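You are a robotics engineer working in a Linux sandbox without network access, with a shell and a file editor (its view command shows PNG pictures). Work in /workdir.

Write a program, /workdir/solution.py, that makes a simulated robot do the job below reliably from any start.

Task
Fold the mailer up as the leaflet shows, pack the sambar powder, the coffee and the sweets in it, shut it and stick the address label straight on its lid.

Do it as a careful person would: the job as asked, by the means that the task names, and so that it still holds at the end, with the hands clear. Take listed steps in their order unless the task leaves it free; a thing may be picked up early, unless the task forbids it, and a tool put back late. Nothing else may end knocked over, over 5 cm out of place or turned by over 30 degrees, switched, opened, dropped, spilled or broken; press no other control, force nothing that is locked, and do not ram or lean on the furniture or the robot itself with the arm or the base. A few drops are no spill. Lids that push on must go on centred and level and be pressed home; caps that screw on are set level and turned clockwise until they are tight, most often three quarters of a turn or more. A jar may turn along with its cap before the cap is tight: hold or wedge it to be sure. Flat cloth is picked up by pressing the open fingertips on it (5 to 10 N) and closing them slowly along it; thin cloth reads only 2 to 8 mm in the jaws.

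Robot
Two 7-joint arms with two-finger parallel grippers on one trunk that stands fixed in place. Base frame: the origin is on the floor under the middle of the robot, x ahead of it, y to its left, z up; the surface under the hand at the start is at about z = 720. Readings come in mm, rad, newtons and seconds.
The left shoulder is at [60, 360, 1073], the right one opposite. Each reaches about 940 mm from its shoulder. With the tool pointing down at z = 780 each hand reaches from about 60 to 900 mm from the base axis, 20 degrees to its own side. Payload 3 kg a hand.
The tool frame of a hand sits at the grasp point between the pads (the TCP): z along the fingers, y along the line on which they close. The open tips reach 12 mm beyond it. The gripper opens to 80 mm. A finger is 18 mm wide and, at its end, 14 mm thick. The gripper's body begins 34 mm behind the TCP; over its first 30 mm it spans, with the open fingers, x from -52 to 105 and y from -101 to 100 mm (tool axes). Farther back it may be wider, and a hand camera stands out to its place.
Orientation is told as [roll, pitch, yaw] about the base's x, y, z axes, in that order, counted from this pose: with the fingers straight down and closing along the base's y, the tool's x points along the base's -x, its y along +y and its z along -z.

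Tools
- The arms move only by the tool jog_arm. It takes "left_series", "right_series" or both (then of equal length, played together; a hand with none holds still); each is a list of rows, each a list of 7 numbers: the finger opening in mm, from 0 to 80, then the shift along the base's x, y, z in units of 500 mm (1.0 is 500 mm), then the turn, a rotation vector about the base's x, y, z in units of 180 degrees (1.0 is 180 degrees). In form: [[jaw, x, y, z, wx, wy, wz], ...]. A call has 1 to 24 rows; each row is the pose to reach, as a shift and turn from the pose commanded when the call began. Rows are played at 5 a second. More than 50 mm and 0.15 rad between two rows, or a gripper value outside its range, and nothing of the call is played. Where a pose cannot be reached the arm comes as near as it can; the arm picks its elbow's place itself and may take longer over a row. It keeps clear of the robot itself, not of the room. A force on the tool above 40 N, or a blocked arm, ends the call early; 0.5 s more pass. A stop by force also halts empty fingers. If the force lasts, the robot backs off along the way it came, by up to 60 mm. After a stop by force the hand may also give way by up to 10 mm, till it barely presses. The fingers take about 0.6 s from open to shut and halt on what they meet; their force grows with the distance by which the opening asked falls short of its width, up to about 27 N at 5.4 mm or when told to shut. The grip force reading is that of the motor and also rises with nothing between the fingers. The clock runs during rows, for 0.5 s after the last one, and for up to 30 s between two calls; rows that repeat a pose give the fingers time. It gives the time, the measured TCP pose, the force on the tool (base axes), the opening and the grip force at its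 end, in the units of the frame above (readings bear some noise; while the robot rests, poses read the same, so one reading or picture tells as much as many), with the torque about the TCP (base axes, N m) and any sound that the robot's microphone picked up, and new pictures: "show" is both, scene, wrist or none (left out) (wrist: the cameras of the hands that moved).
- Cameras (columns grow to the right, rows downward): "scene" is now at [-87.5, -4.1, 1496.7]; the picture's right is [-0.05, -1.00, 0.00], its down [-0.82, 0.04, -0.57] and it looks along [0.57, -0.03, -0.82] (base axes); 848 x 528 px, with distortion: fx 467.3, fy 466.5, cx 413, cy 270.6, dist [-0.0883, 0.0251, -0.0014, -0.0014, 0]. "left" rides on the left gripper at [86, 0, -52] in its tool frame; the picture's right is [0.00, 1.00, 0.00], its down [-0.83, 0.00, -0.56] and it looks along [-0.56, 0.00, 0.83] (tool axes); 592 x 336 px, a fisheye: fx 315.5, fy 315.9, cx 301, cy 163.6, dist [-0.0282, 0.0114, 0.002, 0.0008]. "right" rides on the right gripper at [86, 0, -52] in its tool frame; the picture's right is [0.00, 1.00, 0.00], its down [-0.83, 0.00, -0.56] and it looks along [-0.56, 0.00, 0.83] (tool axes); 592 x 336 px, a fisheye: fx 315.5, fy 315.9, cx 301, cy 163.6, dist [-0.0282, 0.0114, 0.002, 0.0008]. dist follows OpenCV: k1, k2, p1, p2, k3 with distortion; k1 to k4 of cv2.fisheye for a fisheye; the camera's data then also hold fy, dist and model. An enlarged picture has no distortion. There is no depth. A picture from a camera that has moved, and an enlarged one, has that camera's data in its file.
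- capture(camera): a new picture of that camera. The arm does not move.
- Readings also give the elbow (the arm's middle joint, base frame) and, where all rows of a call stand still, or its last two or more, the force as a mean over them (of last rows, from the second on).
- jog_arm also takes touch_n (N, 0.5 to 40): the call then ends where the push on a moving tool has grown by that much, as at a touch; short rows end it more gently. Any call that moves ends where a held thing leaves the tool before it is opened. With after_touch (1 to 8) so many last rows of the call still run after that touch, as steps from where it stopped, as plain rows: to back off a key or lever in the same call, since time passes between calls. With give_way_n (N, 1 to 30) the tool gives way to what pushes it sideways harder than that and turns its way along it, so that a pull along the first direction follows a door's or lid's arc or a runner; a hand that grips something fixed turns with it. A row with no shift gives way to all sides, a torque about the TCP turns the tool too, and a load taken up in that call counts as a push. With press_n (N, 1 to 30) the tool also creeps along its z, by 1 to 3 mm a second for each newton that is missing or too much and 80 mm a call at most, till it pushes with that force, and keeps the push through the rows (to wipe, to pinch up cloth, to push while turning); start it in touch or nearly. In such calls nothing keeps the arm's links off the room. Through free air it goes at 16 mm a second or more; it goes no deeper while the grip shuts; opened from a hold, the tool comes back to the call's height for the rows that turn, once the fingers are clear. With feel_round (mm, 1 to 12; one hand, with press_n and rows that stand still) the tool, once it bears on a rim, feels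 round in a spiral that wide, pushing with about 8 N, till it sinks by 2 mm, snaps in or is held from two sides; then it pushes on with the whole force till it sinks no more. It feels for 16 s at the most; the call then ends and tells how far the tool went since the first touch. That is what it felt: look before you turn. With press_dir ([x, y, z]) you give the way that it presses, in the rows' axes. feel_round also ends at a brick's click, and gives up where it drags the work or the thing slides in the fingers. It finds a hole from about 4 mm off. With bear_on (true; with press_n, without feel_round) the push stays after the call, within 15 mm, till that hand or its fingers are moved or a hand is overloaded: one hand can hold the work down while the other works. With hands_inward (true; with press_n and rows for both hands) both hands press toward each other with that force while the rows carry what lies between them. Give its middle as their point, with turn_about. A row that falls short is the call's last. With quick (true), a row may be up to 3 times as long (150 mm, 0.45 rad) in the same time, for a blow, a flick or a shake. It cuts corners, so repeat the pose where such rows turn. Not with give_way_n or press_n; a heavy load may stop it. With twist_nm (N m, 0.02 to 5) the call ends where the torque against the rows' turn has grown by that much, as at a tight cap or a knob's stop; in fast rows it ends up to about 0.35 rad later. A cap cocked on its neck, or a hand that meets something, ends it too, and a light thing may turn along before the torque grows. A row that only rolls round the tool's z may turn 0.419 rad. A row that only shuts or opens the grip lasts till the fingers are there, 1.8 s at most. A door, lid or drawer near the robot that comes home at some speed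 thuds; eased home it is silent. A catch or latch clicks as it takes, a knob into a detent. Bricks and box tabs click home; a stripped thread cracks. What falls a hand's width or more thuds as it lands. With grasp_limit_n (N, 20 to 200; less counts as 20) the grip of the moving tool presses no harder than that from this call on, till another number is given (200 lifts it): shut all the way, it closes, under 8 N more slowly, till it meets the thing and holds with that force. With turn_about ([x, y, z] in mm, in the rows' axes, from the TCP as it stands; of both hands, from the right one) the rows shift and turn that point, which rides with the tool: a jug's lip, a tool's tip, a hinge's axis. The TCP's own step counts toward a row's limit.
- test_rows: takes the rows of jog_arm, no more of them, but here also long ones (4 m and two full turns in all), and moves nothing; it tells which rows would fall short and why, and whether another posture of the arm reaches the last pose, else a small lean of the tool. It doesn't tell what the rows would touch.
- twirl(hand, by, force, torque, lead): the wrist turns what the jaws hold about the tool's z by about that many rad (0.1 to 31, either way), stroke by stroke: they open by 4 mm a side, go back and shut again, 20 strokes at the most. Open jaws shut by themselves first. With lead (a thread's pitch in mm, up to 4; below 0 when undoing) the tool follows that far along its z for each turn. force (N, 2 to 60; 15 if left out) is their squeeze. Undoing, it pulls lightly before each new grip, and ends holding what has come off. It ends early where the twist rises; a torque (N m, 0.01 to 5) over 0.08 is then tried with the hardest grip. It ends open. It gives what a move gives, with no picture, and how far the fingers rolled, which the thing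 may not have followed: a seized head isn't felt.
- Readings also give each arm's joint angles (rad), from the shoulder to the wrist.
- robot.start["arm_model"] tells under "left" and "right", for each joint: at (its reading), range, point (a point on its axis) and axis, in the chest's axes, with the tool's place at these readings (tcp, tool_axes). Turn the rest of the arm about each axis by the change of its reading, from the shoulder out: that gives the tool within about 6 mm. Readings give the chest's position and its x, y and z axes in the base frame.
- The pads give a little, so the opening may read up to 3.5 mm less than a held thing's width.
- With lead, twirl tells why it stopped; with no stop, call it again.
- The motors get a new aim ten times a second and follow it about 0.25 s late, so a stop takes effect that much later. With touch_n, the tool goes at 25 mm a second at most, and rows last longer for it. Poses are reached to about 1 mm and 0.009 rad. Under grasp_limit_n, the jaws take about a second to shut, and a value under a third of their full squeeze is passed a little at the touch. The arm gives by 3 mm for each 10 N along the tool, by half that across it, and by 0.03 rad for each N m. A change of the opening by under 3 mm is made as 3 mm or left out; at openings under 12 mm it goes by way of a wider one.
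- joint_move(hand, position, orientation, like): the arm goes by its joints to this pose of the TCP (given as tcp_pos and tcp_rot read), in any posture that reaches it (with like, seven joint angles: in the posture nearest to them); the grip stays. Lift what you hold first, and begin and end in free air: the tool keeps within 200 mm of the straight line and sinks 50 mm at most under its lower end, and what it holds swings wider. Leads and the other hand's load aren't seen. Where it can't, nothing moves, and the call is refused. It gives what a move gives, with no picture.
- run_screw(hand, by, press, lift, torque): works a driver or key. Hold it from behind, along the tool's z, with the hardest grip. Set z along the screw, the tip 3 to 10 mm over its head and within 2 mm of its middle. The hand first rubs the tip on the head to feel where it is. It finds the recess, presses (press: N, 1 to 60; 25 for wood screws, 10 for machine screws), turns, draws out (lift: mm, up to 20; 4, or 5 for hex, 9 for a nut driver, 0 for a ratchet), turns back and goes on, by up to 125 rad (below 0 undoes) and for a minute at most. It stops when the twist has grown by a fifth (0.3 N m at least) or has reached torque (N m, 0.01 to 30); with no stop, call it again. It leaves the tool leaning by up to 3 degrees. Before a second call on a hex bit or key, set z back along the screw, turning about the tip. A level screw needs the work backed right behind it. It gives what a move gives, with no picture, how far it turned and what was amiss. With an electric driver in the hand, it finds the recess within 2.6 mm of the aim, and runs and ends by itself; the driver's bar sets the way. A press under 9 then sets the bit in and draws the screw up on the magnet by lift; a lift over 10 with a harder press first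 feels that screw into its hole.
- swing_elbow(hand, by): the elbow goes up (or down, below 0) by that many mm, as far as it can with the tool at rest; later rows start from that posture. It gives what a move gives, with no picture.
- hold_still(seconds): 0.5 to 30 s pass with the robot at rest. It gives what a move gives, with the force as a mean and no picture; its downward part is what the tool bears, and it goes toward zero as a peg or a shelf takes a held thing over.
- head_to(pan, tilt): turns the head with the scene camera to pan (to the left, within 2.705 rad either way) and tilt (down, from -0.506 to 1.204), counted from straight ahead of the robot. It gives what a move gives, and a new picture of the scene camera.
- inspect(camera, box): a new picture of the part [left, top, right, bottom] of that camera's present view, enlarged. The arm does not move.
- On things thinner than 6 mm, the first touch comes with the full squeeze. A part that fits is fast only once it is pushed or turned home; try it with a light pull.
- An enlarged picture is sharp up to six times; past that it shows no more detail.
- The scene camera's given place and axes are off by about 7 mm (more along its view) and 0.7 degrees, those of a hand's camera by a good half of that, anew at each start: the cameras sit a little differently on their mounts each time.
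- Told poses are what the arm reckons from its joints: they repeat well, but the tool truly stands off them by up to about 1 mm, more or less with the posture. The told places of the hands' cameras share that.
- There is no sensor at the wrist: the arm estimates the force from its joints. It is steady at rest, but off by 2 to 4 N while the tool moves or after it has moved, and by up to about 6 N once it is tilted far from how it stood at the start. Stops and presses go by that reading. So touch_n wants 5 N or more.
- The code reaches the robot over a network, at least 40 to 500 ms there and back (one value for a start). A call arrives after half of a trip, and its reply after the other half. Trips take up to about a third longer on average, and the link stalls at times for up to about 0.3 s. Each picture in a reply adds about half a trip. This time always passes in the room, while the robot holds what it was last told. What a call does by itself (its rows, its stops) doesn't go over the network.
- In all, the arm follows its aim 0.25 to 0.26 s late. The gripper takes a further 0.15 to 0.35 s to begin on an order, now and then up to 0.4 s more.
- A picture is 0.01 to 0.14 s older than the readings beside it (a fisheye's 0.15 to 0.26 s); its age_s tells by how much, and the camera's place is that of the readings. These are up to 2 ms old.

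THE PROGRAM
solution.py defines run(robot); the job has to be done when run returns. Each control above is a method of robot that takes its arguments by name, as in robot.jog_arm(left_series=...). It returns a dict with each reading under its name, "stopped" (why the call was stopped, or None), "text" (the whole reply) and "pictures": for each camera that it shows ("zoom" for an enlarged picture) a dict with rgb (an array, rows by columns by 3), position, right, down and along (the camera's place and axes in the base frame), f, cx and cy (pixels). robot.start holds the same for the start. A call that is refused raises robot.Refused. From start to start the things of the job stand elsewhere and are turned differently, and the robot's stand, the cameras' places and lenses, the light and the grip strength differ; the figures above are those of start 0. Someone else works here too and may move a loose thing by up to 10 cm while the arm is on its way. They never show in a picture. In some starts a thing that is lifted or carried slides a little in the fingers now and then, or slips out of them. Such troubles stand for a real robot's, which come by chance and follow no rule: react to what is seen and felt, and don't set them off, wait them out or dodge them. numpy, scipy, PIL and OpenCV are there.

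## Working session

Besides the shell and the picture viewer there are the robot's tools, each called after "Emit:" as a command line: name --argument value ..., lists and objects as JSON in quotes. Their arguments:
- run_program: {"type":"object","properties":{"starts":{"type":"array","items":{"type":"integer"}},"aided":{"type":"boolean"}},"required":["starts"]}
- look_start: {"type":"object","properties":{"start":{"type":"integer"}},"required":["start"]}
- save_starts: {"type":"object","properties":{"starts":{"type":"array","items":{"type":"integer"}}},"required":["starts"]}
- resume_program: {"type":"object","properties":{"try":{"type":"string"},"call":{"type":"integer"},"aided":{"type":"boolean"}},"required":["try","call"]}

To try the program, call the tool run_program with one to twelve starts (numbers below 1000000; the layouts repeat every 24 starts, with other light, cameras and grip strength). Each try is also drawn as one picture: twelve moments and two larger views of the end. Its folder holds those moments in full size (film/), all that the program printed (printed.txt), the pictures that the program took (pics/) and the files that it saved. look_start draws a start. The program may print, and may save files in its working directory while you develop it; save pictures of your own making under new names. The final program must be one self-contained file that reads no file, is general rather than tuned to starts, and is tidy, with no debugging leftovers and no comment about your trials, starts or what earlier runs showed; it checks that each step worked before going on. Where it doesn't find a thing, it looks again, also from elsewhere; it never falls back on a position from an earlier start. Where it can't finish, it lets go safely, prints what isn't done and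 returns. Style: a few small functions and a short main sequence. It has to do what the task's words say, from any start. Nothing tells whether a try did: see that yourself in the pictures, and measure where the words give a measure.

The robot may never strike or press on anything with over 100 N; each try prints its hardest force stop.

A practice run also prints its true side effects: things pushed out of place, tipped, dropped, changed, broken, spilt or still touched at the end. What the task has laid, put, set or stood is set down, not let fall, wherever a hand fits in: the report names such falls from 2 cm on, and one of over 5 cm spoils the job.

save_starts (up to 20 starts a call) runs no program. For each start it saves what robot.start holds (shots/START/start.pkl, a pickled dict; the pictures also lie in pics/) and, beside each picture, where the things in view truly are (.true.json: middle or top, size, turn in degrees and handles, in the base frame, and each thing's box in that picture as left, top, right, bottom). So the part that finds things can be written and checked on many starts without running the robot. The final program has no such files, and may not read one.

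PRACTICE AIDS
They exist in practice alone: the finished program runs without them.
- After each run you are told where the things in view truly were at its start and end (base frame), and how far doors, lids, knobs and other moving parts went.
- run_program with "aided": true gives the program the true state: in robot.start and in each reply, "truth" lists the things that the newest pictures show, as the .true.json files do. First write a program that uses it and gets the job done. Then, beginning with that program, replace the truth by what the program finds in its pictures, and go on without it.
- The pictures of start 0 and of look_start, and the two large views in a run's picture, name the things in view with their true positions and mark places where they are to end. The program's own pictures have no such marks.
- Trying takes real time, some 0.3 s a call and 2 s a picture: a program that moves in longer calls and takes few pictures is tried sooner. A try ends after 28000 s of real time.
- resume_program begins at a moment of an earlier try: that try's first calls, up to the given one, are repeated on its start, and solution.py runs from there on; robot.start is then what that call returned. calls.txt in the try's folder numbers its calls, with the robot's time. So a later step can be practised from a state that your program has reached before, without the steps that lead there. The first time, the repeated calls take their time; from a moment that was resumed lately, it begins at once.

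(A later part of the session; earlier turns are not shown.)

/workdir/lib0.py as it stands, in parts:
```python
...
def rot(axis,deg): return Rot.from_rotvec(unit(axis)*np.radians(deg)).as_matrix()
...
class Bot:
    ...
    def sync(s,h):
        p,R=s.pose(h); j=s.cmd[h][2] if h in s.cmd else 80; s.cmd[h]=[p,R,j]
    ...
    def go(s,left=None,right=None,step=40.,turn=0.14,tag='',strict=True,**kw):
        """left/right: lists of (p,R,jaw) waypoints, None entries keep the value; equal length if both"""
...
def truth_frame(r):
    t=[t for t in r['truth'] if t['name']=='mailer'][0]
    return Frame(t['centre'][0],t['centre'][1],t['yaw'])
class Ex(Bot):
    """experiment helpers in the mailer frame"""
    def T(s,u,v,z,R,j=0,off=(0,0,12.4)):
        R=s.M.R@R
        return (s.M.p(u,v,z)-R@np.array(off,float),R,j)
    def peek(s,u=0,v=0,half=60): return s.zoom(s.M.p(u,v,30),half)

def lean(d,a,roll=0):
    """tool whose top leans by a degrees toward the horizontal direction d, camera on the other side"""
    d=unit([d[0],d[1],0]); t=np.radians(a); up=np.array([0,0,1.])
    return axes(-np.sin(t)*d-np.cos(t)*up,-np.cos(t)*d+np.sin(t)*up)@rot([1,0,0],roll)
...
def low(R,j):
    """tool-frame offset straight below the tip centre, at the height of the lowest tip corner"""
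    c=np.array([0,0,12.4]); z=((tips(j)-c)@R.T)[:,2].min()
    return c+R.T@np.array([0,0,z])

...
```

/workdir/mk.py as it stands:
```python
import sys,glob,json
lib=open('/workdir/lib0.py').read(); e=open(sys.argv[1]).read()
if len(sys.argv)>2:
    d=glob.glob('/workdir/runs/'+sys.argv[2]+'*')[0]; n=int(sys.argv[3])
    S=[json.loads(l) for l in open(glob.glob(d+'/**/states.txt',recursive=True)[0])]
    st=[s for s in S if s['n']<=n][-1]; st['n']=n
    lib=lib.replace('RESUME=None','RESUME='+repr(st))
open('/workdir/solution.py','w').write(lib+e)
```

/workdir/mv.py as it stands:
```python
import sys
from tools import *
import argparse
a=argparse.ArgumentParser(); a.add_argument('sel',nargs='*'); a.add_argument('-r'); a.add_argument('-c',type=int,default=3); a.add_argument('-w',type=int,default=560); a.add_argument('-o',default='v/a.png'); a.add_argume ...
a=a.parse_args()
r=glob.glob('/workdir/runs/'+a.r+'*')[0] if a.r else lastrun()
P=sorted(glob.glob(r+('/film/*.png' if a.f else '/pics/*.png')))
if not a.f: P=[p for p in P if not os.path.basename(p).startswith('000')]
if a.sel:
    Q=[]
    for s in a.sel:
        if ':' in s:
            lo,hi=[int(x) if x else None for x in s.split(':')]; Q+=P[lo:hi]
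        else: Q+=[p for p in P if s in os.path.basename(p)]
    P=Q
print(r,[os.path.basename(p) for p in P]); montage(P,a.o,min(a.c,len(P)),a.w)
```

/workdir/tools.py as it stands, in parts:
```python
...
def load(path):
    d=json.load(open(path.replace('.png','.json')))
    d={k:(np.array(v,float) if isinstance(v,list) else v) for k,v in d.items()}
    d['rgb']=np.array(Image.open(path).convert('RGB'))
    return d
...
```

View /workdir/v/a.png

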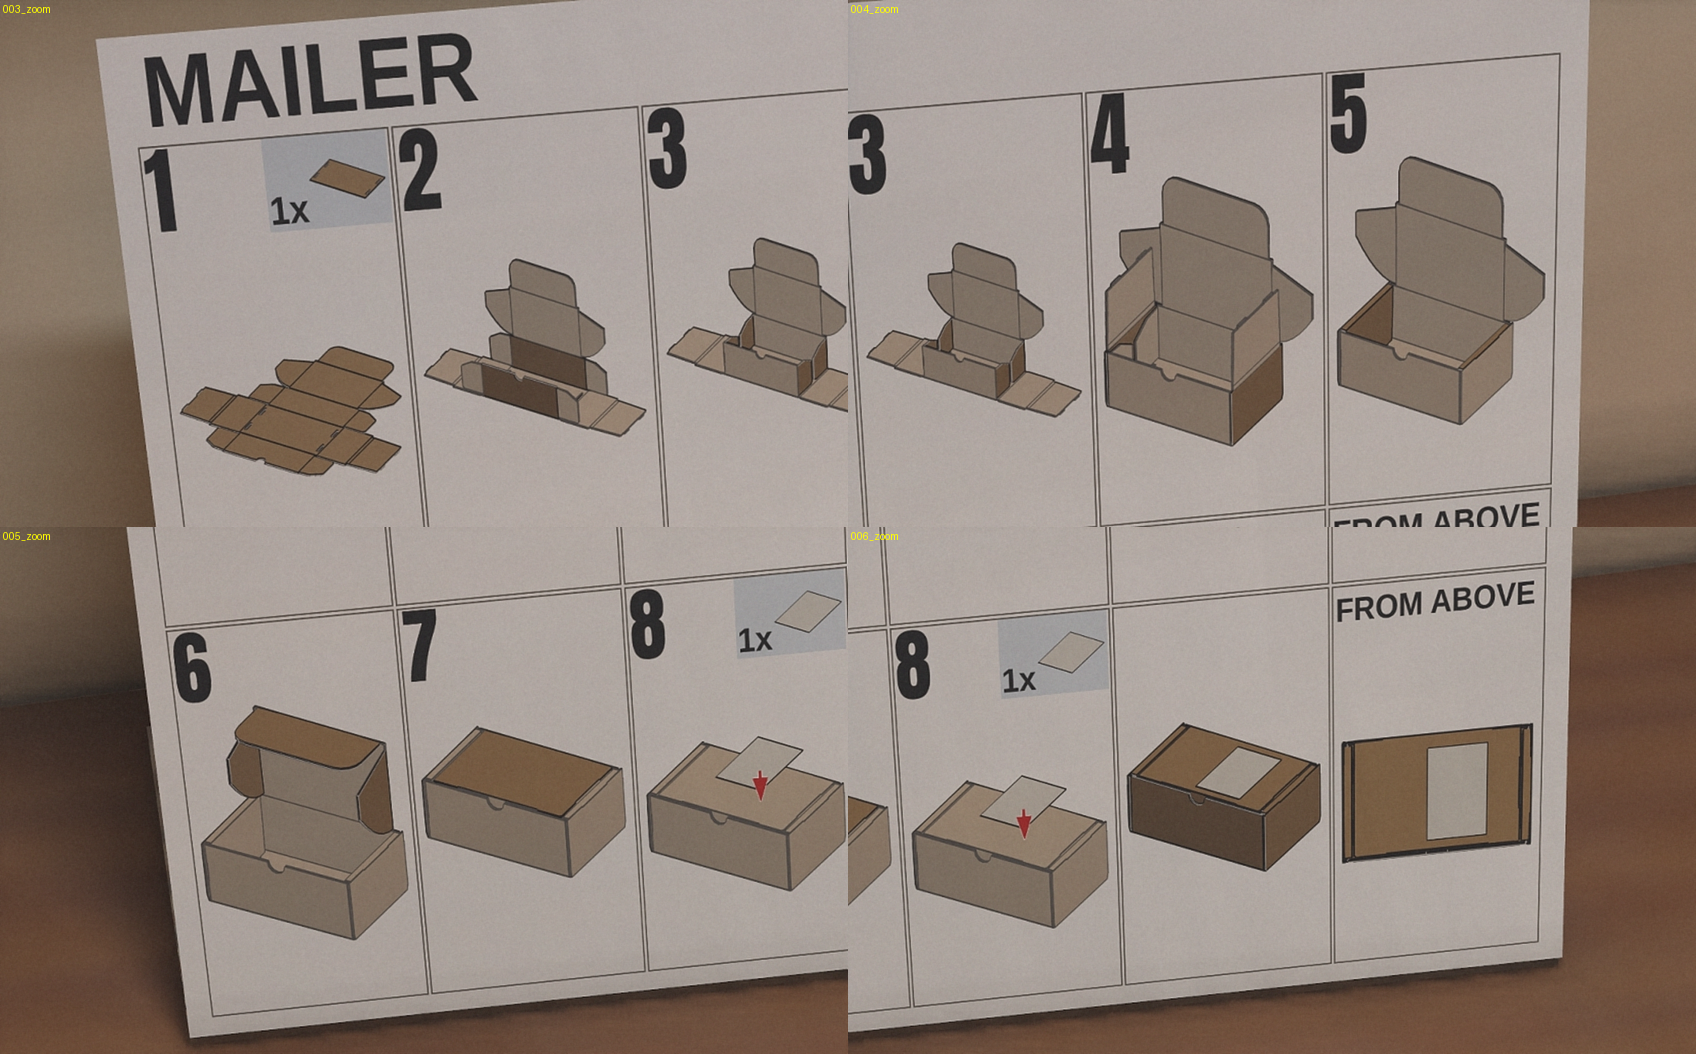

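```bash
cd /workdir && cat > e4.py <<'EOF'
Z=np.array([0,0,1.])
def edge(b,H,d,a,r,R,off,j=0,back=0):
    """waypoint with the tool point off on the outer face of a flap hinged at H, turned up by a"""
    t=np.radians(a); d=np.array([d[0],d[1],0.]); e=d*np.cos(t)+Z*np.sin(t); n=d*np.sin(t)-Z*np.cos(t)
    return b.T(*(np.array([H[0],H[1],1.5])+r*e+(1.5+back)*n),R,j,off)
def press(b,h,u,v,R,j,z=3,depth=10):
    o=low(R,j)
    b.go(**{h:b.T(u,v,z+50,R,j,o)})
    b.go(**{h:b.T(u,v,z+3,R,j,o)},step=15)
    b.go(**{h:b.T(u,v,z-depth,R,j,o)},step=1.5,tag='press')
def lift(b,h,dz=60):
    b.go(**{h:(b.cmd[h][0]+[0,0,14],None,None)},step=5)
    b.go(**{h:(b.cmd[h][0]+[0,0,dz],None,None)})
def main(robot):
    b=Ex(robot); M=b.M=truth_frame(robot.start); T=b.T; b.watch=['FW','BW']
    R0=lean([0,1],0); E=(-9,0,12.4)
    press(b,'left',15,22,lean([-0.5,1],35),60)
    H=(25,-54); d=(0,-1); L=67.5
    b.go(right=T(25,-130,50,R0,0,E))
    b.go(right=T(25,-130,3,R0,0,E),step=15)
    b.go(right=T(25,-130,-0.5,R0,0,E),step=1.2,tag='down')
    b.go(right=edge(b,H,d,0,L-11,R0,E),step=2,tag='preload')
    b.go(right=[edge(b,H,d,a,L-11,R0,E) for a in range(3,31,3)],tag='30')
    b.peek(0,-60,60)
    b.go(right=[edge(b,H,d,a,L-11,R0,E) for a in range(35,61,5)],tag='60')
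    b.peek(0,-60,60)
    b.go(right=[edge(b,H,d,a,L-13,lean([0,-1],(a-60)*0.6)@rot([0,0,1],180)@np.eye(3) if 0 else R0,E) for a in range(65,81,5)],tag='80',strict=False)
    b.peek(0,-60,60)
    b.go(right=[edge(b,H,d,a,L-13,R0,E,back=5) for a in range(70,19,-10)])
    b.peek(0,-60,60)
EOF
python3 mk.py e4.py
```

```text
(no output)
```

Emit:
run_program --starts '[5]' --aided true

```text
start 5: the program ran to its end; ended at 9 s after 5 calls; force stops 0; side effects: parcel is still touched; picture: runs/016_start5/film.png
truly, at the start (base frame, mm): mailer middle [489.0, -22.0, 721.0], turned -83.0 degrees; sambar powder middle [494.0, 397.0, 738.0], turned -135.0 degrees; mailer inside top [493.0, -22.0, 723.0], turned -83.0 degrees; coffee middle [558.0, 342.0, 738.0], turned -131.0 degrees; sweets middle [623.0, 287.0, 738.0], turned -127.0 degrees; address label middle [505.0, -467.0, 795.0], turned -46.0 degrees; mailer left inner wall middle [464.0, 179.0, 721.0], turned to 0.0 degrees (shut 90.0, open 0.0); mailer left wall top middle [468.0, 142.0, 721.0], turned to 0.0 degrees (shut 90.0, open 0.0); parcel goods board middle [558.0, 342.0, 724.0], turned -131.0 degrees; mailer left outer wall middle [473.0, 105.0, 721.0], turned to -0.0 degrees (shut 90.0, open 0.0); mailer left front ear middle [389.0, 80.0, 721.0], turned to -0.0 degrees (shut 90.0, open 0.0); mailer left back ear middle [561.0, 102.0, 721.0], turned to 0.0 degrees (shut 90.0, open 0.0); mailer right lid wing middle [677.0, -107.0, 721.0], turned to 0.0 degrees (shut 90.0, open 0.0); mailer right back ear middle [590.0, -124.0, 721.0], turned to 0.0 degrees (shut 90.0, open 0.0); mailer right inner wall middle [515.0, -224.0, 721.0], turned to 0.0 degrees (shut 90.0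, open 0.0); mailer right wall top middle [510.0, -187.0, 721.0], turned to 0.0 degrees (shut 90.0, open 0.0)
truly, at the end (base frame, mm): mailer middle [490.0, -23.0, 721.0], turned -83.0 degrees; sambar powder middle [494.0, 397.0, 738.0], turned -135.0 degrees; mailer inside top [494.0, -22.0, 723.0], turned -83.0 degrees; coffee middle [558.0, 342.0, 738.0], turned -131.0 degrees; sweets middle [623.0, 287.0, 738.0], turned -127.0 degrees; address label middle [505.0, -467.0, 795.0], turned -46.0 degrees; mailer back wall middle [578.0, -12.0, 722.0], turned to 0.0 degrees (shut 90.0, open 0.0); mailer front wall middle [403.0, -34.0, 722.0], turned to 0.0 degrees (shut 90.0, open 0.0); mailer right back ear middle [591.0, -125.0, 722.0], turned to 0.0 degrees (shut 90.0, open 0.0); mailer right outer wall middle [506.0, -150.0, 722.0], turned to 0.0 degrees (shut 90.0, open 0.0); mailer left back ear middle [562.0, 101.0, 722.0], turned to 0.0 degrees (shut 90.0, open 0.0); mailer left outer wall middle [474.0, 104.0, 722.0], turned to 0.0 degrees (shut 90.0, open 0.0); mailer lid middle [664.0, -1.0, 722.0], turned to -0.0 degrees (shut 90.0, open 0.0); mailer right front ear middle [418.0, -147.0, 722.0], turned to 0.0 degrees (shut 90.0, open 0.0); mailer right wall top middle [511.0, -187.0, 722.0], turned to -0.0 degrees (shut 90.0, open 0.0); mailer left front ear middle [389.0, 79.0, 722.0], turned to 0.0 degrees (shut 90.0, open 0.0)
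truly, parts that move: mailer left inner wall turns from 90 (shut) to 0 (open) degrees: 0 at the start, 0 to 0 on the way, 0 at the end; mailer left wall top turns from 90 (shut) to 0 (open) degrees: 0 at the start, 0 to 0 on the way, 0 at the end; mailer left outer wall turns from 90 (shut) to 0 (open) degrees: -0 at the start, -0 to -0 on the way, 0 at the end; mailer left front ear turns from 90 (shut) to 0 (open) degrees: -0 at the start, -0 to -0 on the way, 0 at the end; mailer left back ear turns from 90 (shut) to 0 (open) degrees: 0 at the start, 0 to 0 on the way, 0 at the end; mailer right lid wing turns from 90 (shut) to 0 (open) degrees: 0 at the start, 0 to 0 on the way, 0 at the end; mailer right back ear turns from 90 (shut) to 0 (open) degrees: 0 at the start, 0 to 0 on the way, 0 at the end; mailer right inner wall turns from 90 (shut) to 0 (open) degrees: 0 at the start, 0 to 0 on the way, 0 at the end
aborted
```

```bash
cd /workdir && ./lg; python3 mv.py -w 500 -c 2
```

```text
[3] press: t=6.5 |l p(12 29 18) e(0.3 0.5 9.8) F(-6.4 -7.3 25.5) g60.0 |r p(209 154 302) e(-0.4 -0.8 0.5) F(-1.6 0.3 -1.3) g80.1
[4] : t=8.7 |l p(12 29 18) e(0.4 0.8 9.8) F(-5.5 -6.5 24.8) g60.0 |r p(149 59 225) e(0.0 0.0 0.0) F(1.4 -0.7 -0.6) g51.3 || right SHORT: row 4 (row 4: the arm would meet the other arm; short by 17.0 mm and 0.0 rad)
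   [5] truth: BW=0, FW=0, mailer [490.0, -23.0, 721.0] yaw -83.0 tilt 0
/workdir/runs/016_start5 ['006_scene.png']
```

View /workdir/runs/016_start5/pics/006_scene.png

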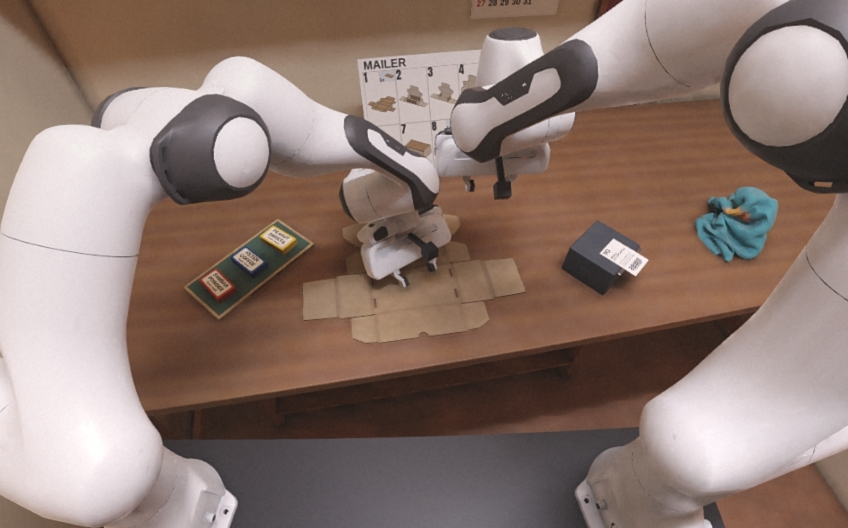

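```bash
cd /workdir && python3 -c "
import pickle,numpy as np
s=pickle.load(open('shots/5/start.pkl','rb'))
print(s.keys())
for h in ('left','right'):
    m=s['arm_model'][h]
    print(h,m if not isinstance(m,dict) else '')
    if isinstance(m,dict):
        for k,v in m.items():
            if isinstance(v,list) and isinstance(v[0],dict):
                for j in v: print('  ',j)
            else: print(' ',k,v)
print([k for k in s['arm_model']])
for n in range(12):
    s=pickle.load(open(f'shots/{n}/start.pkl','rb')); print(n,s['left_tcp_pos'],s['right_tcp_pos'],s['chest position'] if 'chest position' in s else '', s.get('head pan, tilt'))
"
```

```text
dict_keys(['stopped', 'text', 't', 'left_tcp_pos', 'left_tcp_rot', 'left_force', 'left_moment', 'left_finger_gap', 'left_finger_force', 'left_joint angles', 'left_elbow', 'right_tcp_pos', 'right_tcp_rot', 'right_force', 'right_moment', 'right_finger_gap', 'right_finger_force', 'right_joint angles', 'right_elbow', 'chest position', 'chest axes', 'head pan, tilt', 'pictures', 'arm_model'])
left 
  at [0.16197, -0.30718, 0.08884, 2.69985, 0.04206, 0.74491, 0.22009]
  range [[-2.86234, 2.86234], [-1.72788, 1.72788], [-2.86234, 2.86234], [0.10472, 3.03687], [-2.86234, 2.86234], [-0.57596, 3.12414], [-3.64774, 2.07694]]
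  point [[60.0, 360.0, 0.0], [60.0, 360.0, 0.0], [-34.3, 375.4, 301.2], [41.8, 355.6, 326.1], [355.2, 282.9, 100.7], [355.2, 282.9, 100.7], [441.5, 263.8, -6.0]]
  axis [[0.0, 0.0, -1.0], [0.1612, 0.9869, 0.0], [0.2985, -0.0488, -0.9532], [0.2441, 0.9694, 0.0268], [-0.6643, 0.147, 0.7328], [0.2141, 0.9768, -0.0018], [-0.003, 0.0025, 1.0]]
  slides [False, False, False, False, False, False, False]
  tcp [441.8, 263.5, -106.0]
  tool_axes [[-1.0, -0.0043, -0.003], [-0.0043, 1.0, -0.0025], [0.003, -0.0025, -1.0]]
right 
  at [0.16633, 0.27698, 0.08116, 1.8326, -0.02635, 1.03184, 0.25918]
  range [[-2.86234, 2.86234], [-1.72788, 1.72788], [-2.86234, 2.86234], [0.10472, 3.03687], [-2.86234, 2.86234], [-0.57596, 3.12414], [-3.64774, 2.07694]]
  point [[60.0, -360.0, 0.0], [60.0, -360.0, 0.0], [145.2, -345.7, 304.0], [222.1, -326.0, 281.5], [582.4, -233.2, 155.6], [582.4, -233.2, 155.6], [667.6, -210.8, 48.7]]
  axis [[0.0, 0.0, 1.0], [-0.1656, 0.9862, 0.0], [0.2696, 0.0453, 0.9619], [-0.242, 0.97, 0.0222], [0.8305, 0.2189, -0.5122], [-0.2551, 0.9669, -0.0004], [0.0013, -0.0001, -1.0]]
  slides [False, False, False, False, False, False, False]
  tcp [667.8, -210.8, -51.3]
  tool_axes [[-1.0, 0.0011, -0.0013], [0.0011, 1.0, -0.0001], [0.0013, -0.0001, -1.0]]
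['left', 'right']
0 [552.3, 226.4, 990.0] [662.6, -217.9, 1017.2] [0.1, 0.2, 1072.9] [-0.052, 0.963]
1 [489.5, 165.6, 1057.3] [633.0, -206.9, 1012.6] [0.0, 0.1, 1072.9] [-0.049, 0.925]
2 [386.9, 460.6, 1024.1] [558.1, 27.1, 991.8] [-0.0, 0.2, 1072.9] [0.169, 0.958]
3 [359.8, 538.7, 1066.3] [518.0, 104.7, 978.2] [0.0, 0.0, 1072.9] [0.201, 0.988]
4 [624.6, 306.3, 970.0] [515.2, -238.5, 987.9] [0.1, -0.1, 1072.9] [-0.082, 0.949]
5 [442.0, 263.4, 966.9] [667.7, -211.0, 1021.7] [0.1, 0.2, 1072.9] [-0.03, 0.899]
6 [407.5, 378.2, 1042.1] [521.3, 34.0, 1060.7] [-0.2, 0.1, 1073.1] [0.084, 0.939]
7 [401.4, 319.8, 1006.3] [674.8, -177.8, 1038.5] [0.0, -0.1, 1073.1] [0.049, 0.983]
8 [377.0, 535.0, 1044.9] [528.0, 5.1, 990.7] [0.1, -0.0, 1072.9] [0.185, 0.915]
9 [448.1, 531.0, 971.4] [644.4, -41.5, 1050.0] [-0.1, 0.1, 1073.0] [0.188, 0.965]
10 [440.7, 344.2, 1018.8] [563.3, -29.7, 1036.2] [0.1, 0.1, 1073.0] [0.136, 0.942]
11 [373.9, 416.8, 1031.8] [631.3, 2.7, 1022.9] [-0.2, -0.2, 1072.9] [0.122, 0.892]
```

```bash
cd /workdir && python3 - <<'EOF'
s=open('e4.py').read()
s=s.replace("""    press(b,'left',15""","""    b.go(right=T(120,-130,120,R0,0,E))
    press(b,'left',15""")
open('e4.py','w').write(s)
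EOF
python3 mk.py e4.py
```

```text
(no output)
```

Emit:
run_program --starts '[5]' --aided true

```text
start 5: the program ran to its end; ended at 16 s after 9 calls; force stops 1, the hardest at 40 N; side effects: parcel is still touched; picture: runs/017_start5/film.png
truly, at the start (base frame, mm): mailer middle [489.0, -22.0, 721.0], turned -83.0 degrees; sambar powder middle [494.0, 397.0, 738.0], turned -135.0 degrees; mailer inside top [493.0, -22.0, 723.0], turned -83.0 degrees; coffee middle [558.0, 342.0, 738.0], turned -131.0 degrees; sweets middle [623.0, 287.0, 738.0], turned -127.0 degrees; address label middle [505.0, -467.0, 795.0], turned -46.0 degrees; mailer left inner wall middle [464.0, 179.0, 721.0], turned to 0.0 degrees (shut 90.0, open 0.0); mailer left wall top middle [468.0, 142.0, 721.0], turned to 0.0 degrees (shut 90.0, open 0.0); parcel goods board middle [558.0, 342.0, 724.0], turned -131.0 degrees; mailer left outer wall middle [473.0, 105.0, 721.0], turned to -0.0 degrees (shut 90.0, open 0.0); mailer left front ear middle [389.0, 80.0, 721.0], turned to -0.0 degrees (shut 90.0, open 0.0); mailer left back ear middle [561.0, 102.0, 721.0], turned to 0.0 degrees (shut 90.0, open 0.0); mailer right lid wing middle [677.0, -107.0, 721.0], turned to 0.0 degrees (shut 90.0, open 0.0); mailer right back ear middle [590.0, -124.0, 721.0], turned to 0.0 degrees (shut 90.0, open 0.0); mailer right inner wall middle [515.0, -224.0, 721.0], turned to 0.0 degrees (shut 90.0, open 0.0); mailer right wall top middle [510.0, -187.0, 721.0], turned to 0.0 degrees (shut 90.0, open 0.0)
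truly, at the end (base frame, mm): mailer middle [491.0, -23.0, 721.0], turned -83.0 degrees; sambar powder middle [494.0, 397.0, 738.0], turned -135.0 degrees; mailer inside top [495.0, -22.0, 723.0], turned -83.0 degrees; coffee middle [558.0, 342.0, 738.0], turned -131.0 degrees; sweets middle [623.0, 287.0, 738.0], turned -127.0 degrees; address label middle [505.0, -467.0, 795.0], turned -46.0 degrees; mailer front wall middle [404.0, -34.0, 722.0], turned to 0.0 degrees (shut 90.0, open 0.0); mailer back wall middle [579.0, -12.0, 721.0], turned to -0.0 degrees (shut 90.0, open 0.0); mailer right front ear middle [419.0, -147.0, 722.0], turned to 0.0 degrees (shut 90.0, open 0.0); mailer right outer wall middle [508.0, -150.0, 722.0], turned to 0.0 degrees (shut 90.0, open 0.0); mailer right back ear middle [592.0, -125.0, 722.0], turned to 0.0 degrees (shut 90.0, open 0.0); mailer left back ear middle [563.0, 101.0, 722.0], turned to 0.0 degrees (shut 90.0, open 0.0); mailer left outer wall middle [475.0, 104.0, 722.0], turned to 0.0 degrees (shut 90.0, open 0.0); mailer left front ear middle [390.0, 79.0, 722.0], turned to 0.0 degrees (shut 90.0, open 0.0); mailer lid middle [665.0, -1.0, 722.0], turned to 0.0 degrees (shut 90.0, open 0.0); mailer right wall top middle [512.0, -187.0, 722.0], turned to -0.0 degrees (shut 90.0, open 0.0)
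truly, parts that move: mailer left inner wall turns from 90 (shut) to 0 (open) degrees: 0 at the start, 0 to 0 on the way, 0 at the end; mailer left wall top turns from 90 (shut) to 0 (open) degrees: 0 at the start, 0 to 0 on the way, 0 at the end; mailer left outer wall turns from 90 (shut) to 0 (open) degrees: -0 at the start, -0 to -0 on the way, 0 at the end; mailer left front ear turns from 90 (shut) to 0 (open) degrees: -0 at the start, -0 to -0 on the way, 0 at the end; mailer left back ear turns from 90 (shut) to 0 (open) degrees: 0 at the start, 0 to 0 on the way, 0 at the end; mailer right lid wing turns from 90 (shut) to 0 (open) degrees: 0 at the start, 0 to 0 on the way, 0 at the end; mailer right back ear turns from 90 (shut) to 0 (open) degrees: 0 at the start, 0 to 0 on the way, 0 at the end; mailer right inner wall turns from 90 (shut) to 0 (open) degrees: 0 at the start, 0 to 0 on the way, 0 at the end
aborted
```

```bash
cd /workdir && ./lg; python3 mv.py -w 500 -c 2
```

```text
[4] press: t=9.0 |l p(12 29 18) e(0.3 0.3 9.9) F(-6.3 -3.7 23.9) g60.0 |r p(120 -139 133) e(-0.4 -0.1 0.8) F(0.5 -0.2 -0.3) g0.0
[7] down: t=13.9 |l p(12 29 18) e(0.4 0.4 9.9) F(-6.2 -3.5 24.0) g60.0 |r p(25 -139 13) e(-0.0 0.2 0.8) F(1.9 0.2 2.9) g0.0
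[8] preload: t=15.8 |l p(12 29 18) e(0.4 1.0 10.2) F(-0.9 3.4 0.4) g59.8 |r p(25 -130 13) e(0.0 0.0 0.0) F(2.5 -1.0 0.5) g0.0 STOP row 7 (left hand): passed its limit at 40 N (the readings are from after the stop)
   [9] truth: BW=-0, FW=0, mailer [491.0, -23.0, 721.0] yaw -83.0 tilt 0
/workdir/runs/017_start5 ['011_scene.png']
```

```bash
cd /workdir && cat > e4.py <<'EOF'
Z=np.array([0,0,1.])
def edge(b,H,d,a,r,R,off,j=0,back=0):
    """waypoint with the tool point off on the outer face of a flap hinged at H, turned up by a"""
    t=np.radians(a); d=np.array([d[0],d[1],0.]); e=d*np.cos(t)+Z*np.sin(t); n=d*np.sin(t)-Z*np.cos(t)
    return b.T(*(np.array([H[0],H[1],1.5])+r*e+(1.5+back)*n),R,j,off)
def still(b,h,n=5): return {h:[(None,None,None)]*n}
def press(b,h,u,v,R,j,z=3,f=18):
    o=low(R,j)
    b.go(**{h:b.T(u,v,z+50,R,j,o)})
    b.go(**{h:b.T(u,v,z+4,R,j,o)},step=15)
    b.go(**still(b,h,8),press_n=f,press_dir=[0,0,-1],bear_on=True,tag='press')
def lift(b,h,dz=60):
    b.go(**{h:(b.cmd[h][0]+[0,0,14],None,None)},step=5); b.sync(h)
    b.go(**{h:(b.cmd[h][0]+[0,0,dz],None,None)})
def main(robot):
    b=Ex(robot); M=b.M=truth_frame(robot.start); T=b.T; b.watch=['FW','BW']
    R0=lean([0,1],0); E=(-9,0,12.4)
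    b.go(right=T(120,-130,120,R0,0,E))
    press(b,'left',15,22,lean([-0.5,1],35),60)
    H=(25,-54); d=(0,-1); L=67.5
    b.go(right=T(25,-128,50,R0,0,E))
    b.go(right=T(25,-128,3,R0,0,E),step=15)
    b.go(right=T(25,-128,-0.5,R0,0,E),step=1.2,tag='down')
    pd=dict(press_n=10,press_dir=list(M.R@[0,1,0]))
    b.go(**still(b,'right',8),**pd,tag='preload')
    b.cmd['right']=list(edge(b,H,d,0,L,R0,E))
    b.go(right=[edge(b,H,d,a,L,R0,E) for a in range(3,31,3)],**pd,tag='30')
    b.peek(0,-60,60)
    b.go(right=[edge(b,H,d,a,L,R0,E) for a in range(34,51,4)],**pd,tag='50')
    b.peek(0,-60,60)
    b.sync('right')
    b.go(right=[edge(b,H,d,a,L-10,R0,E) for a in range(60,81,5)],tag='80',strict=False)
    b.peek(0,-60,60)
    b.go(right=[edge(b,H,d,a,L-10,R0,E,back=5) for a in range(70,19,-10)],tag='back')
    b.peek(0,-60,60)
EOF
python3 mk.py e4.py
```

```text
(no output)
```

Emit:
run_program --starts '[5]' --aided true

```text
start 5: the program ran to its end; ended at 24 s after 16 calls; force stops 0; side effects: parcel is still touched; picture: runs/018_start5/film.png
truly, at the start (base frame, mm): mailer middle [489.0, -22.0, 721.0], turned -83.0 degrees; sambar powder middle [494.0, 397.0, 738.0], turned -135.0 degrees; mailer inside top [493.0, -22.0, 723.0], turned -83.0 degrees; coffee middle [558.0, 342.0, 738.0], turned -131.0 degrees; sweets middle [623.0, 287.0, 738.0], turned -127.0 degrees; address label middle [505.0, -467.0, 795.0], turned -46.0 degrees; mailer left inner wall middle [464.0, 179.0, 721.0], turned to 0.0 degrees (shut 90.0, open 0.0); mailer left wall top middle [468.0, 142.0, 721.0], turned to 0.0 degrees (shut 90.0, open 0.0); parcel goods board middle [558.0, 342.0, 724.0], turned -131.0 degrees; mailer left outer wall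 middle [473.0, 105.0, 721.0], turned to -0.0 degrees (shut 90.0, open 0.0); mailer left front ear middle [389.0, 80.0, 721.0], turned to -0.0 degrees (shut 90.0, open 0.0); mailer left back ear middle [561.0, 102.0, 721.0], turned to 0.0 degrees (shut 90.0, open 0.0); mailer right lid wing middle [677.0, -107.0, 721.0], turned to 0.0 degrees (shut 90.0, open 0.0); mailer right back ear middle [590.0, -124.0, 721.0], turned to 0.0 degrees (shut 90.0, open 0.0); mailer right inner wall middle [515.0, -224.0, 721.0], turned to 0.0 degrees (shut 90.0, open 0.0); mailer right wall top middle [510.0, -187.0, 721.0], turned to 0.0 degrees (shut 90.0, open 0.0)
truly, at the end (base frame, mm): mailer middle [493.0, -23.0, 721.0], turned -83.0 degrees; sambar powder middle [494.0, 397.0, 738.0], turned -135.0 degrees; mailer inside top [497.0, -22.0, 723.0], turned -83.0 degrees; coffee middle [558.0, 342.0, 738.0], turned -131.0 degrees; sweets middle [623.0, 287.0, 738.0], turned -127.0 degrees; address label middle [505.0, -467.0, 795.0], turned -46.0 degrees; mailer front wall middle [406.0, -34.0, 722.0], turned to 0.9 degrees (shut 90.0, open 0.0); mailer back wall middle [581.0, -11.0, 721.0], turned to 0.0 degrees (shut 90.0, open 0.0); mailer right front ear middle [422.0, -147.0, 722.0], turned to 0.0 degrees (shut 90.0, open 0.0); mailer right outer wall middle [510.0, -150.0, 722.0], turned to 0.0 degrees (shut 90.0, open 0.0); mailer right back ear middle [595.0, -124.0, 722.0], turned to 0.0 degrees (shut 90.0, open 0.0); mailer left back ear middle [565.0, 102.0, 722.0], turned to 0.0 degrees (shut 90.0, open 0.0); mailer left outer wall middle [477.0, 104.0, 722.0], turned to 0.0 degrees (shut 90.0, open 0.0); mailer left front ear middle [392.0, 79.0, 722.0],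 turned to 0.0 degrees (shut 90.0, open 0.0); mailer lid middle [667.0, 0.0, 721.0], turned to -0.0 degrees (shut 90.0, open 0.0); mailer right wall top middle [515.0, -187.0, 722.0], turned to -0.0 degrees (shut 90.0, open 0.0)
truly, parts that move: mailer left inner wall turns from 90 (shut) to 0 (open) degrees: 0 at the start, 0 to 0 on the way, 0 at the end; mailer left wall top turns from 90 (shut) to 0 (open) degrees: 0 at the start, 0 to 0 on the way, 0 at the end; mailer left outer wall turns from 90 (shut) to 0 (open) degrees: -0 at the start, -0 to -0 on the way, 0 at the end; mailer left front ear turns from 90 (shut) to 0 (open) degrees: -0 at the start, -0 to -0 on the way, 0 at the end; mailer left back ear turns from 90 (shut) to 0 (open) degrees: 0 at the start, 0 to 0 on the way, 0 at the end; mailer right lid wing turns from 90 (shut) to 0 (open) degrees: 0 at the start, 0 to 0 on the way, 0 at the end; mailer right back ear turns from 90 (shut) to 0 (open) degrees: 0 at the start, 0 to 0 on the way, 0 at the end; mailer right inner wall turns from 90 (shut) to 0 (open) degrees: 0 at the start, 0 to 0 on the way, 0 at the end
```

```bash
cd /workdir && ./lg; python3 mv.py -w 500 -c 2
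```

```text
[4] press: t=8.8 |l p(12 28 18) e(0.0 0.0 -4.1) F(-5.1 -3.8 17.4) g60.0 |r p(120 -139 133) e(-0.4 -0.0 0.7) F(0.3 -0.1 -0.3) g0.0
[7] down: t=12.9 |l p(12 29 18) e(0.3 0.4 -4.1) F(-4.8 -2.7 19.1) g60.0 |r p(25 -137 13) e(-0.4 -0.0 0.8) F(2.0 -0.2 1.9) g0.0
[8] preload: t=15.2 |l p(12 31 18) e(0.6 2.7 -3.9) F(-3.3 1.0 19.5) g60.0 |r p(25 -128 13) e(-0.5 9.5 0.7) F(3.9 -7.7 4.7) g0.0
[9] 30: t=17.9 |l p(12 32 18) e(0.4 3.2 -4.0) F(-2.0 2.8 19.3) g60.0 |r p(25 -94 46) e(0.3 27.7 -0.7) F(-0.5 -0.5 -0.2) g0.0
   [10] truth: BW=0, FW=1, mailer [493.0, -23.0, 721.0] yaw -83.0 tilt 0
[11] 50: t=19.8 |l p(12 32 18) e(0.4 3.3 -4.0) F(-1.5 3.2 18.6) g60.0 |r p(25 -71 64) e(-0.5 36.4 -0.2) F(-0.2 -2.7 -0.4) g0.0
   [12] truth: BW=0, FW=1, mailer [493.0, -23.0, 721.0] yaw -83.0 tilt 0
[13] 80: t=21.7 |l p(12 32 18) e(0.4 3.2 -4.0) F(-1.7 2.7 19.0) g60.0 |r p(25 -75 70) e(0.4 -0.2 -0.8) F(0.2 -0.3 -0.4) g0.0
   [14] truth: BW=0, FW=1, mailer [493.0, -23.0, 721.0] yaw -83.0 tilt 0
[15] back: t=24.0 |l p(12 32 18) e(0.4 3.2 -4.0) F(-1.3 3.1 18.5) g60.0 |r p(25 -119 27) e(0.2 0.0 -0.1) F(-0.9 -1.0 0.7) g0.0
   [16] truth: BW=0, FW=1, mailer [493.0, -23.0, 721.0] yaw -83.0 tilt 0
/workdir/runs/018_start5 ['013_zoom.png', '015_zoom.png', '018_zoom.png', '020_zoom.png']
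```

```bash
cd /workdir && python3 - <<'EOF'
s=open('e4.py').read()
i=s.index('def main')
open('x0.py','w').write(s[:i])
EOF
cat > e5.py <<'EOF'
def main(robot):
    b=Ex(robot); M=b.M=truth_frame(robot.start); T=b.T; b.watch=['FW']
    R0=lean([0,1],0); E=(-9,0,12.4)
    b.go(right=T(120,-130,120,R0,0,E))
    press(b,'left',15,22,lean([-0.5,1],35),60,f=22)
    H=(25,-54); d=(0,-1); L=67.5
    for N,da,shrink in ((10,6,0),(10,3,3),(14,3,0),(14,6,2),(18,3,0)):
        b.go(right=T(25,-129,30,R0,0,E))
        b.go(right=T(25,-129,3,R0,0,E),step=15)
        b.go(right=T(25,-129,-1,R0,0,E),step=1.5)
        b.go(**still(b,'right',12),press_n=N,press_dir=list(M.R@[0,1,0]),tag=f'preload {N} {da} {shrink}')
        b.cmd['right']=list(edge(b,H,d,0,L,R0,E))
        b.go(right=[edge(b,H,d,a,L-shrink*min(1,a/12),R0,E) for a in range(da,25,da)],tag='24',strict=False)
        r=b.peek(0,-60,60)
        b.go(right=[edge(b,H,d,24,L+15,R0,E)],step=8)
        b.sync('right')
        r=b.peek(0,-60,60)
        M=b.M=truth_frame(r)
        if b.parts['mailer front wall']['now']>5: break
EOF
cat x0.py e5.py > e.py; python3 mk.py e.py
```

```text
(no output)
```

Emit:
run_program --starts '[5]' --aided true

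```text
start 5: the program ran to its end; ended at 24 s after 17 calls; force stops 1, the hardest at 40 N; side effects: parcel is still touched; picture: runs/019_start5/film.png
truly, at the start (base frame, mm): mailer middle [489.0, -22.0, 721.0], turned -83.0 degrees; sambar powder middle [494.0, 397.0, 738.0], turned -135.0 degrees; mailer inside top [493.0, -22.0, 723.0], turned -83.0 degrees; coffee middle [558.0, 342.0, 738.0], turned -131.0 degrees; sweets middle [623.0, 287.0, 738.0], turned -127.0 degrees; address label middle [505.0, -467.0, 795.0], turned -46.0 degrees; mailer left inner wall middle [464.0, 179.0, 721.0], turned to 0.0 degrees (shut 90.0, open 0.0); mailer left wall top middle [468.0, 142.0, 721.0], turned to 0.0 degrees (shut 90.0, open 0.0); parcel goods board middle [558.0, 342.0, 724.0], turned -131.0 degrees; mailer left outer wall middle [473.0, 105.0, 721.0], turned to -0.0 degrees (shut 90.0, open 0.0); mailer left front ear middle [389.0, 80.0, 721.0], turned to -0.0 degrees (shut 90.0, open 0.0); mailer left back ear middle [561.0, 102.0, 721.0], turned to 0.0 degrees (shut 90.0, open 0.0); mailer right lid wing middle [677.0, -107.0, 721.0], turned to 0.0 degrees (shut 90.0, open 0.0); mailer right back ear middle [590.0, -124.0, 721.0], turned to 0.0 degrees (shut 90.0, open 0.0); mailer right inner wall middle [515.0, -224.0, 721.0], turned to 0.0 degrees (shut 90.0, open 0.0); mailer right wall top middle [510.0, -187.0, 721.0], turned to 0.0 degrees (shut 90.0, open 0.0)
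truly, at the end (base frame, mm): mailer middle [492.0, -23.0, 721.0], turned -83.0 degrees; sambar powder middle [494.0, 397.0, 738.0], turned -135.0 degrees; mailer inside top [496.0, -22.0, 723.0], turned -83.0 degrees; coffee middle [558.0, 342.0, 738.0], turned -131.0 degrees; sweets middle [623.0, 287.0, 738.0], turned -127.0 degrees; address label middle [505.0, -467.0, 795.0], turned -46.0 degrees; mailer front wall middle [405.0, -34.0, 722.0], turned to 1.1 degrees (shut 90.0, open 0.0); mailer back wall middle [580.0, -12.0, 721.0], turned to -0.0 degrees (shut 90.0, open 0.0); mailer right front ear middle [421.0, -147.0, 722.0], turned to 0.0 degrees (shut 90.0, open 0.0); mailer right back ear middle [593.0, -125.0, 722.0], turned to 0.0 degrees (shut 90.0, open 0.0); mailer right outer wall middle [509.0, -150.0, 722.0], turned to 0.0 degrees (shut 90.0, open 0.0); mailer left back ear middle [564.0, 101.0, 722.0], turned to 0.0 degrees (shut 90.0, open 0.0); mailer left outer wall middle [476.0, 104.0, 722.0], turned to 0.0 degrees (shut 90.0, open 0.0); mailer left front ear middle [392.0, 79.0, 722.0], turned to 0.0 degrees (shut 90.0, open 0.0); mailer lid middle [666.0, -1.0, 722.0], turned to 0.0 degrees (shut 90.0, open 0.0); mailer right wall top middle [514.0, -187.0, 722.0], turned to -0.0 degrees (shut 90.0, open 0.0)
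truly, parts that move: mailer left inner wall turns from 90 (shut) to 0 (open) degrees: 0 at the start, 0 to 0 on the way, 0 at the end; mailer left wall top turns from 90 (shut) to 0 (open) degrees: 0 at the start, 0 to 0 on the way, 0 at the end; mailer left outer wall turns from 90 (shut) to 0 (open) degrees: -0 at the start, -0 to -0 on the way, 0 at the end; mailer left front ear turns from 90 (shut) to 0 (open) degrees: -0 at the start, -0 to -0 on the way, 0 at the end; mailer left back ear turns from 90 (shut) to 0 (open) degrees: 0 at the start, 0 to 0 on the way, 0 at the end; mailer right lid wing turns from 90 (shut) to 0 (open) degrees: 0 at the start, 0 to 0 on the way, 0 at the end; mailer right back ear turns from 90 (shut) to 0 (open) degrees: 0 at the start, 0 to 0 on the way, 0 at the end; mailer right inner wall turns from 90 (shut) to 0 (open) degrees: 0 at the start, 0 to 0 on the way, 0 at the end
aborted
```

```bash
cd /workdir && ./lg
```

```text
[4] press: t=8.8 |l p(12 28 18) e(0.0 0.0 -4.1) F(-5.9 -4.8 21.5) g60.0 |r p(120 -139 133) e(-0.4 -0.1 0.8) F(0.3 -0.1 -0.3) g0.0
[8] preload 10 6 0: t=15.7 |l p(13 31 18) e(0.8 2.4 -4.0) F(-3.3 -0.1 21.3) g60.0 |r p(25 -128 13) e(-0.2 10.2 1.2) F(3.1 -10.3 6.6) g0.0
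[9] 24: t=17.2 |l p(13 31 18) e(0.8 2.5 -4.0) F(-3.4 -0.3 21.6) g60.0 |r p(25 -120 39) e(0.2 5.1 -1.2) F(0.0 0.0 0.1) g0.0
   [10] truth: FW=1, mailer [492.0, -23.0, 721.0] yaw -83.0 tilt 0
   [12] truth: FW=1, mailer [492.0, -23.0, 721.0] yaw -83.0 tilt 0
[16] preload 10 3 3: t=23.4 |l p(11 28 19) e(0.7 2.8 -3.6) F(-0.2 1.6 0.7) g59.8 |r p(25 -133 13) e(0.0 0.0 0.0) F(1.6 0.3 -0.6) g0.0 STOP row 5 (right hand): passed its limit at 40 N (the readings are from after the stop)
   [17] truth: FW=1, mailer [492.0, -23.0, 721.0] yaw -83.0 tilt 0
```

```bash
cd /workdir && python3 -c "
import json
for n in range(12):
    d=json.load(open(f'shots/{n}/pics/000_scene.true.json'))['things']
    print(n,[(t['name'][:6],t['foot_top_z'],t['size']) for t in d if t['name'] in('mailer','coffee','address label')])
"
cat > x0.py <<'EOF'
Z=np.array([0,0,1.])
def edge(b,H,d,a,r,R,off,j=0,back=0):
    """waypoint with the tool point off on the outer face of a flap hinged at H, turned up by a"""
    t=np.radians(a); d=np.array([d[0],d[1],0.]); e=d*np.cos(t)+Z*np.sin(t); n=d*np.sin(t)-Z*np.cos(t)
    return b.T(*(np.array([H[0],H[1],1.5])+r*e+(1.5+back)*n),R,j,off)
def still(b,h,n=5): return {h:[(None,None,None)]*n}
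def press(b,h,u,v,R,j,z=3,depth=6,top=50,slow=4):
    o=low(R,j)
    b.go(**{h:b.T(u,v,z+top,R,j,o)})
    b.go(**{h:b.T(u,v,z+slow,R,j,o)},step=15)
    b.go(**{h:b.T(u,v,z-depth,R,j,o)},step=1.5,tag='press')
def lift(b,h,dz=60):
    b.go(**{h:[(b.cmd[h][0]+[0,0,k],None,None) for k in(4,8,12,dz)]})
def pry(b,h,H,d,L,top,R,E,pre=5,more=5):
    b.go(**{h:edge(b,H,d,0,L+8,R,E,back=-50)})
    b.go(**{h:edge(b,H,d,0,L+8,R,E,back=-3)},step=15)
    b.go(**{h:edge(b,H,d,0,L+8,R,E,back=0.3)},step=1.5)
    b.go(**{h:edge(b,H,d,0,L-pre,R,E,back=0.3)},step=1.5,tag='preload')
    da=np.degrees(6/L)
    A=np.linspace(0,top,int(top/da)+1)[1:]
    k=int(np.searchsorted(A,12))
    W=[edge(b,H,d,a,L-pre-more*min(1,a/20),R,E) for a in A]
    b.go(**{h:W[:k]},tag='lifted')
    b.go(**{h:W[k:]},tag='lifted')
EOF
cat > e6.py <<'EOF'
def main(robot):
    b=Ex(robot); M=b.M=truth_frame(robot.start); T=b.T; b.watch=['FW','BW']
    R0=lean([0,1],0); E=(-9,0,12.4)
    b.go(right=T(120,-130,120,R0,0,E))
    press(b,'left',25,150,lean([-0.5,1],25),60)
    pry(b,'right',(25,54),(0,-1),175.5,35,R0,E)
    b.peek(0,-40,80)
    b.go(right=edge(b,(25,54),(0,-1),35,200,R0,E),step=8,tag='off')
    b.peek(0,-40,80)
EOF
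cat x0.py e6.py > e.py; python3 mk.py e.py
```

```text
0 [('mailer', [720.0, 723.0], [186.0, 108.0, 3.0]), ('coffee', [729.0, 747.0], [76.0, 44.0, 18.0]), ('addres', [794.0, 796.0], [60.0, 85.0, 0.0])]
1 [('mailer', [720.0, 723.0], [186.0, 108.0, 3.0]), ('coffee', [729.0, 747.0], [76.0, 44.0, 18.0]), ('addres', [794.0, 796.0], [60.0, 85.0, 0.0])]
2 [('mailer', [720.0, 723.0], [186.0, 108.0, 3.0]), ('coffee', [729.0, 747.0], [76.0, 44.0, 18.0]), ('addres', [794.0, 796.0], [60.0, 85.0, 0.0])]
3 [('mailer', [720.0, 723.0], [186.0, 108.0, 3.0]), ('coffee', [729.0, 747.0], [76.0, 44.0, 18.0]), ('addres', [794.0, 796.0], [60.0, 85.0, 0.0])]
4 [('mailer', [720.0, 723.0], [186.0, 108.0, 3.0]), ('coffee', [729.0, 747.0], [76.0, 44.0, 18.0]), ('addres', [794.0, 796.0], [60.0, 85.0, 0.0])]
5 [('mailer', [720.0, 723.0], [186.0, 108.0, 3.0]), ('coffee', [729.0, 747.0], [76.0, 44.0, 18.0]), ('addres', [794.0, 796.0], [60.0, 85.0, 0.0])]
6 [('mailer', [720.0, 723.0], [186.0, 108.0, 3.0]), ('coffee', [729.0, 747.0], [76.0, 44.0, 18.0]), ('addres', [794.0, 796.0], [60.0, 85.0, 0.0])]
7 [('mailer', [720.0, 723.0], [186.0, 108.0, 3.0]), ('coffee', [729.0, 747.0], [76.0, 44.0, 18.0]), ('addres', [794.0, 796.0], [60.0, 85.0, 0.0])]
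8 [('mailer', [720.0, 723.0], [186.0, 108.0, 3.0]), ('coffee', [729.0, 747.0], [76.0, 44.0, 18.0]), ('addres', [794.0, 796.0], [60.0, 85.0, 0.0])]
9 [('mailer', [720.0, 723.0], [186.0, 108.0, 3.0]), ('coffee', [729.0, 747.0], [76.0, 44.0, 18.0]), ('addres', [794.0, 796.0], [60.0, 85.0, 0.0])]
10 [('mailer', [720.0, 723.0], [186.0, 108.0, 3.0]), ('coffee', [729.0, 747.0], [76.0, 44.0, 18.0]), ('addres', [794.0, 796.0], [60.0, 85.0, 0.0])]
11 [('mailer', [720.0, 723.0], [186.0, 108.0, 3.0]), ('coffee', [729.0, 747.0], [76.0, 44.0, 18.0]), ('addres', [794.0, 796.0], [60.0, 85.0, 0.0])]
```

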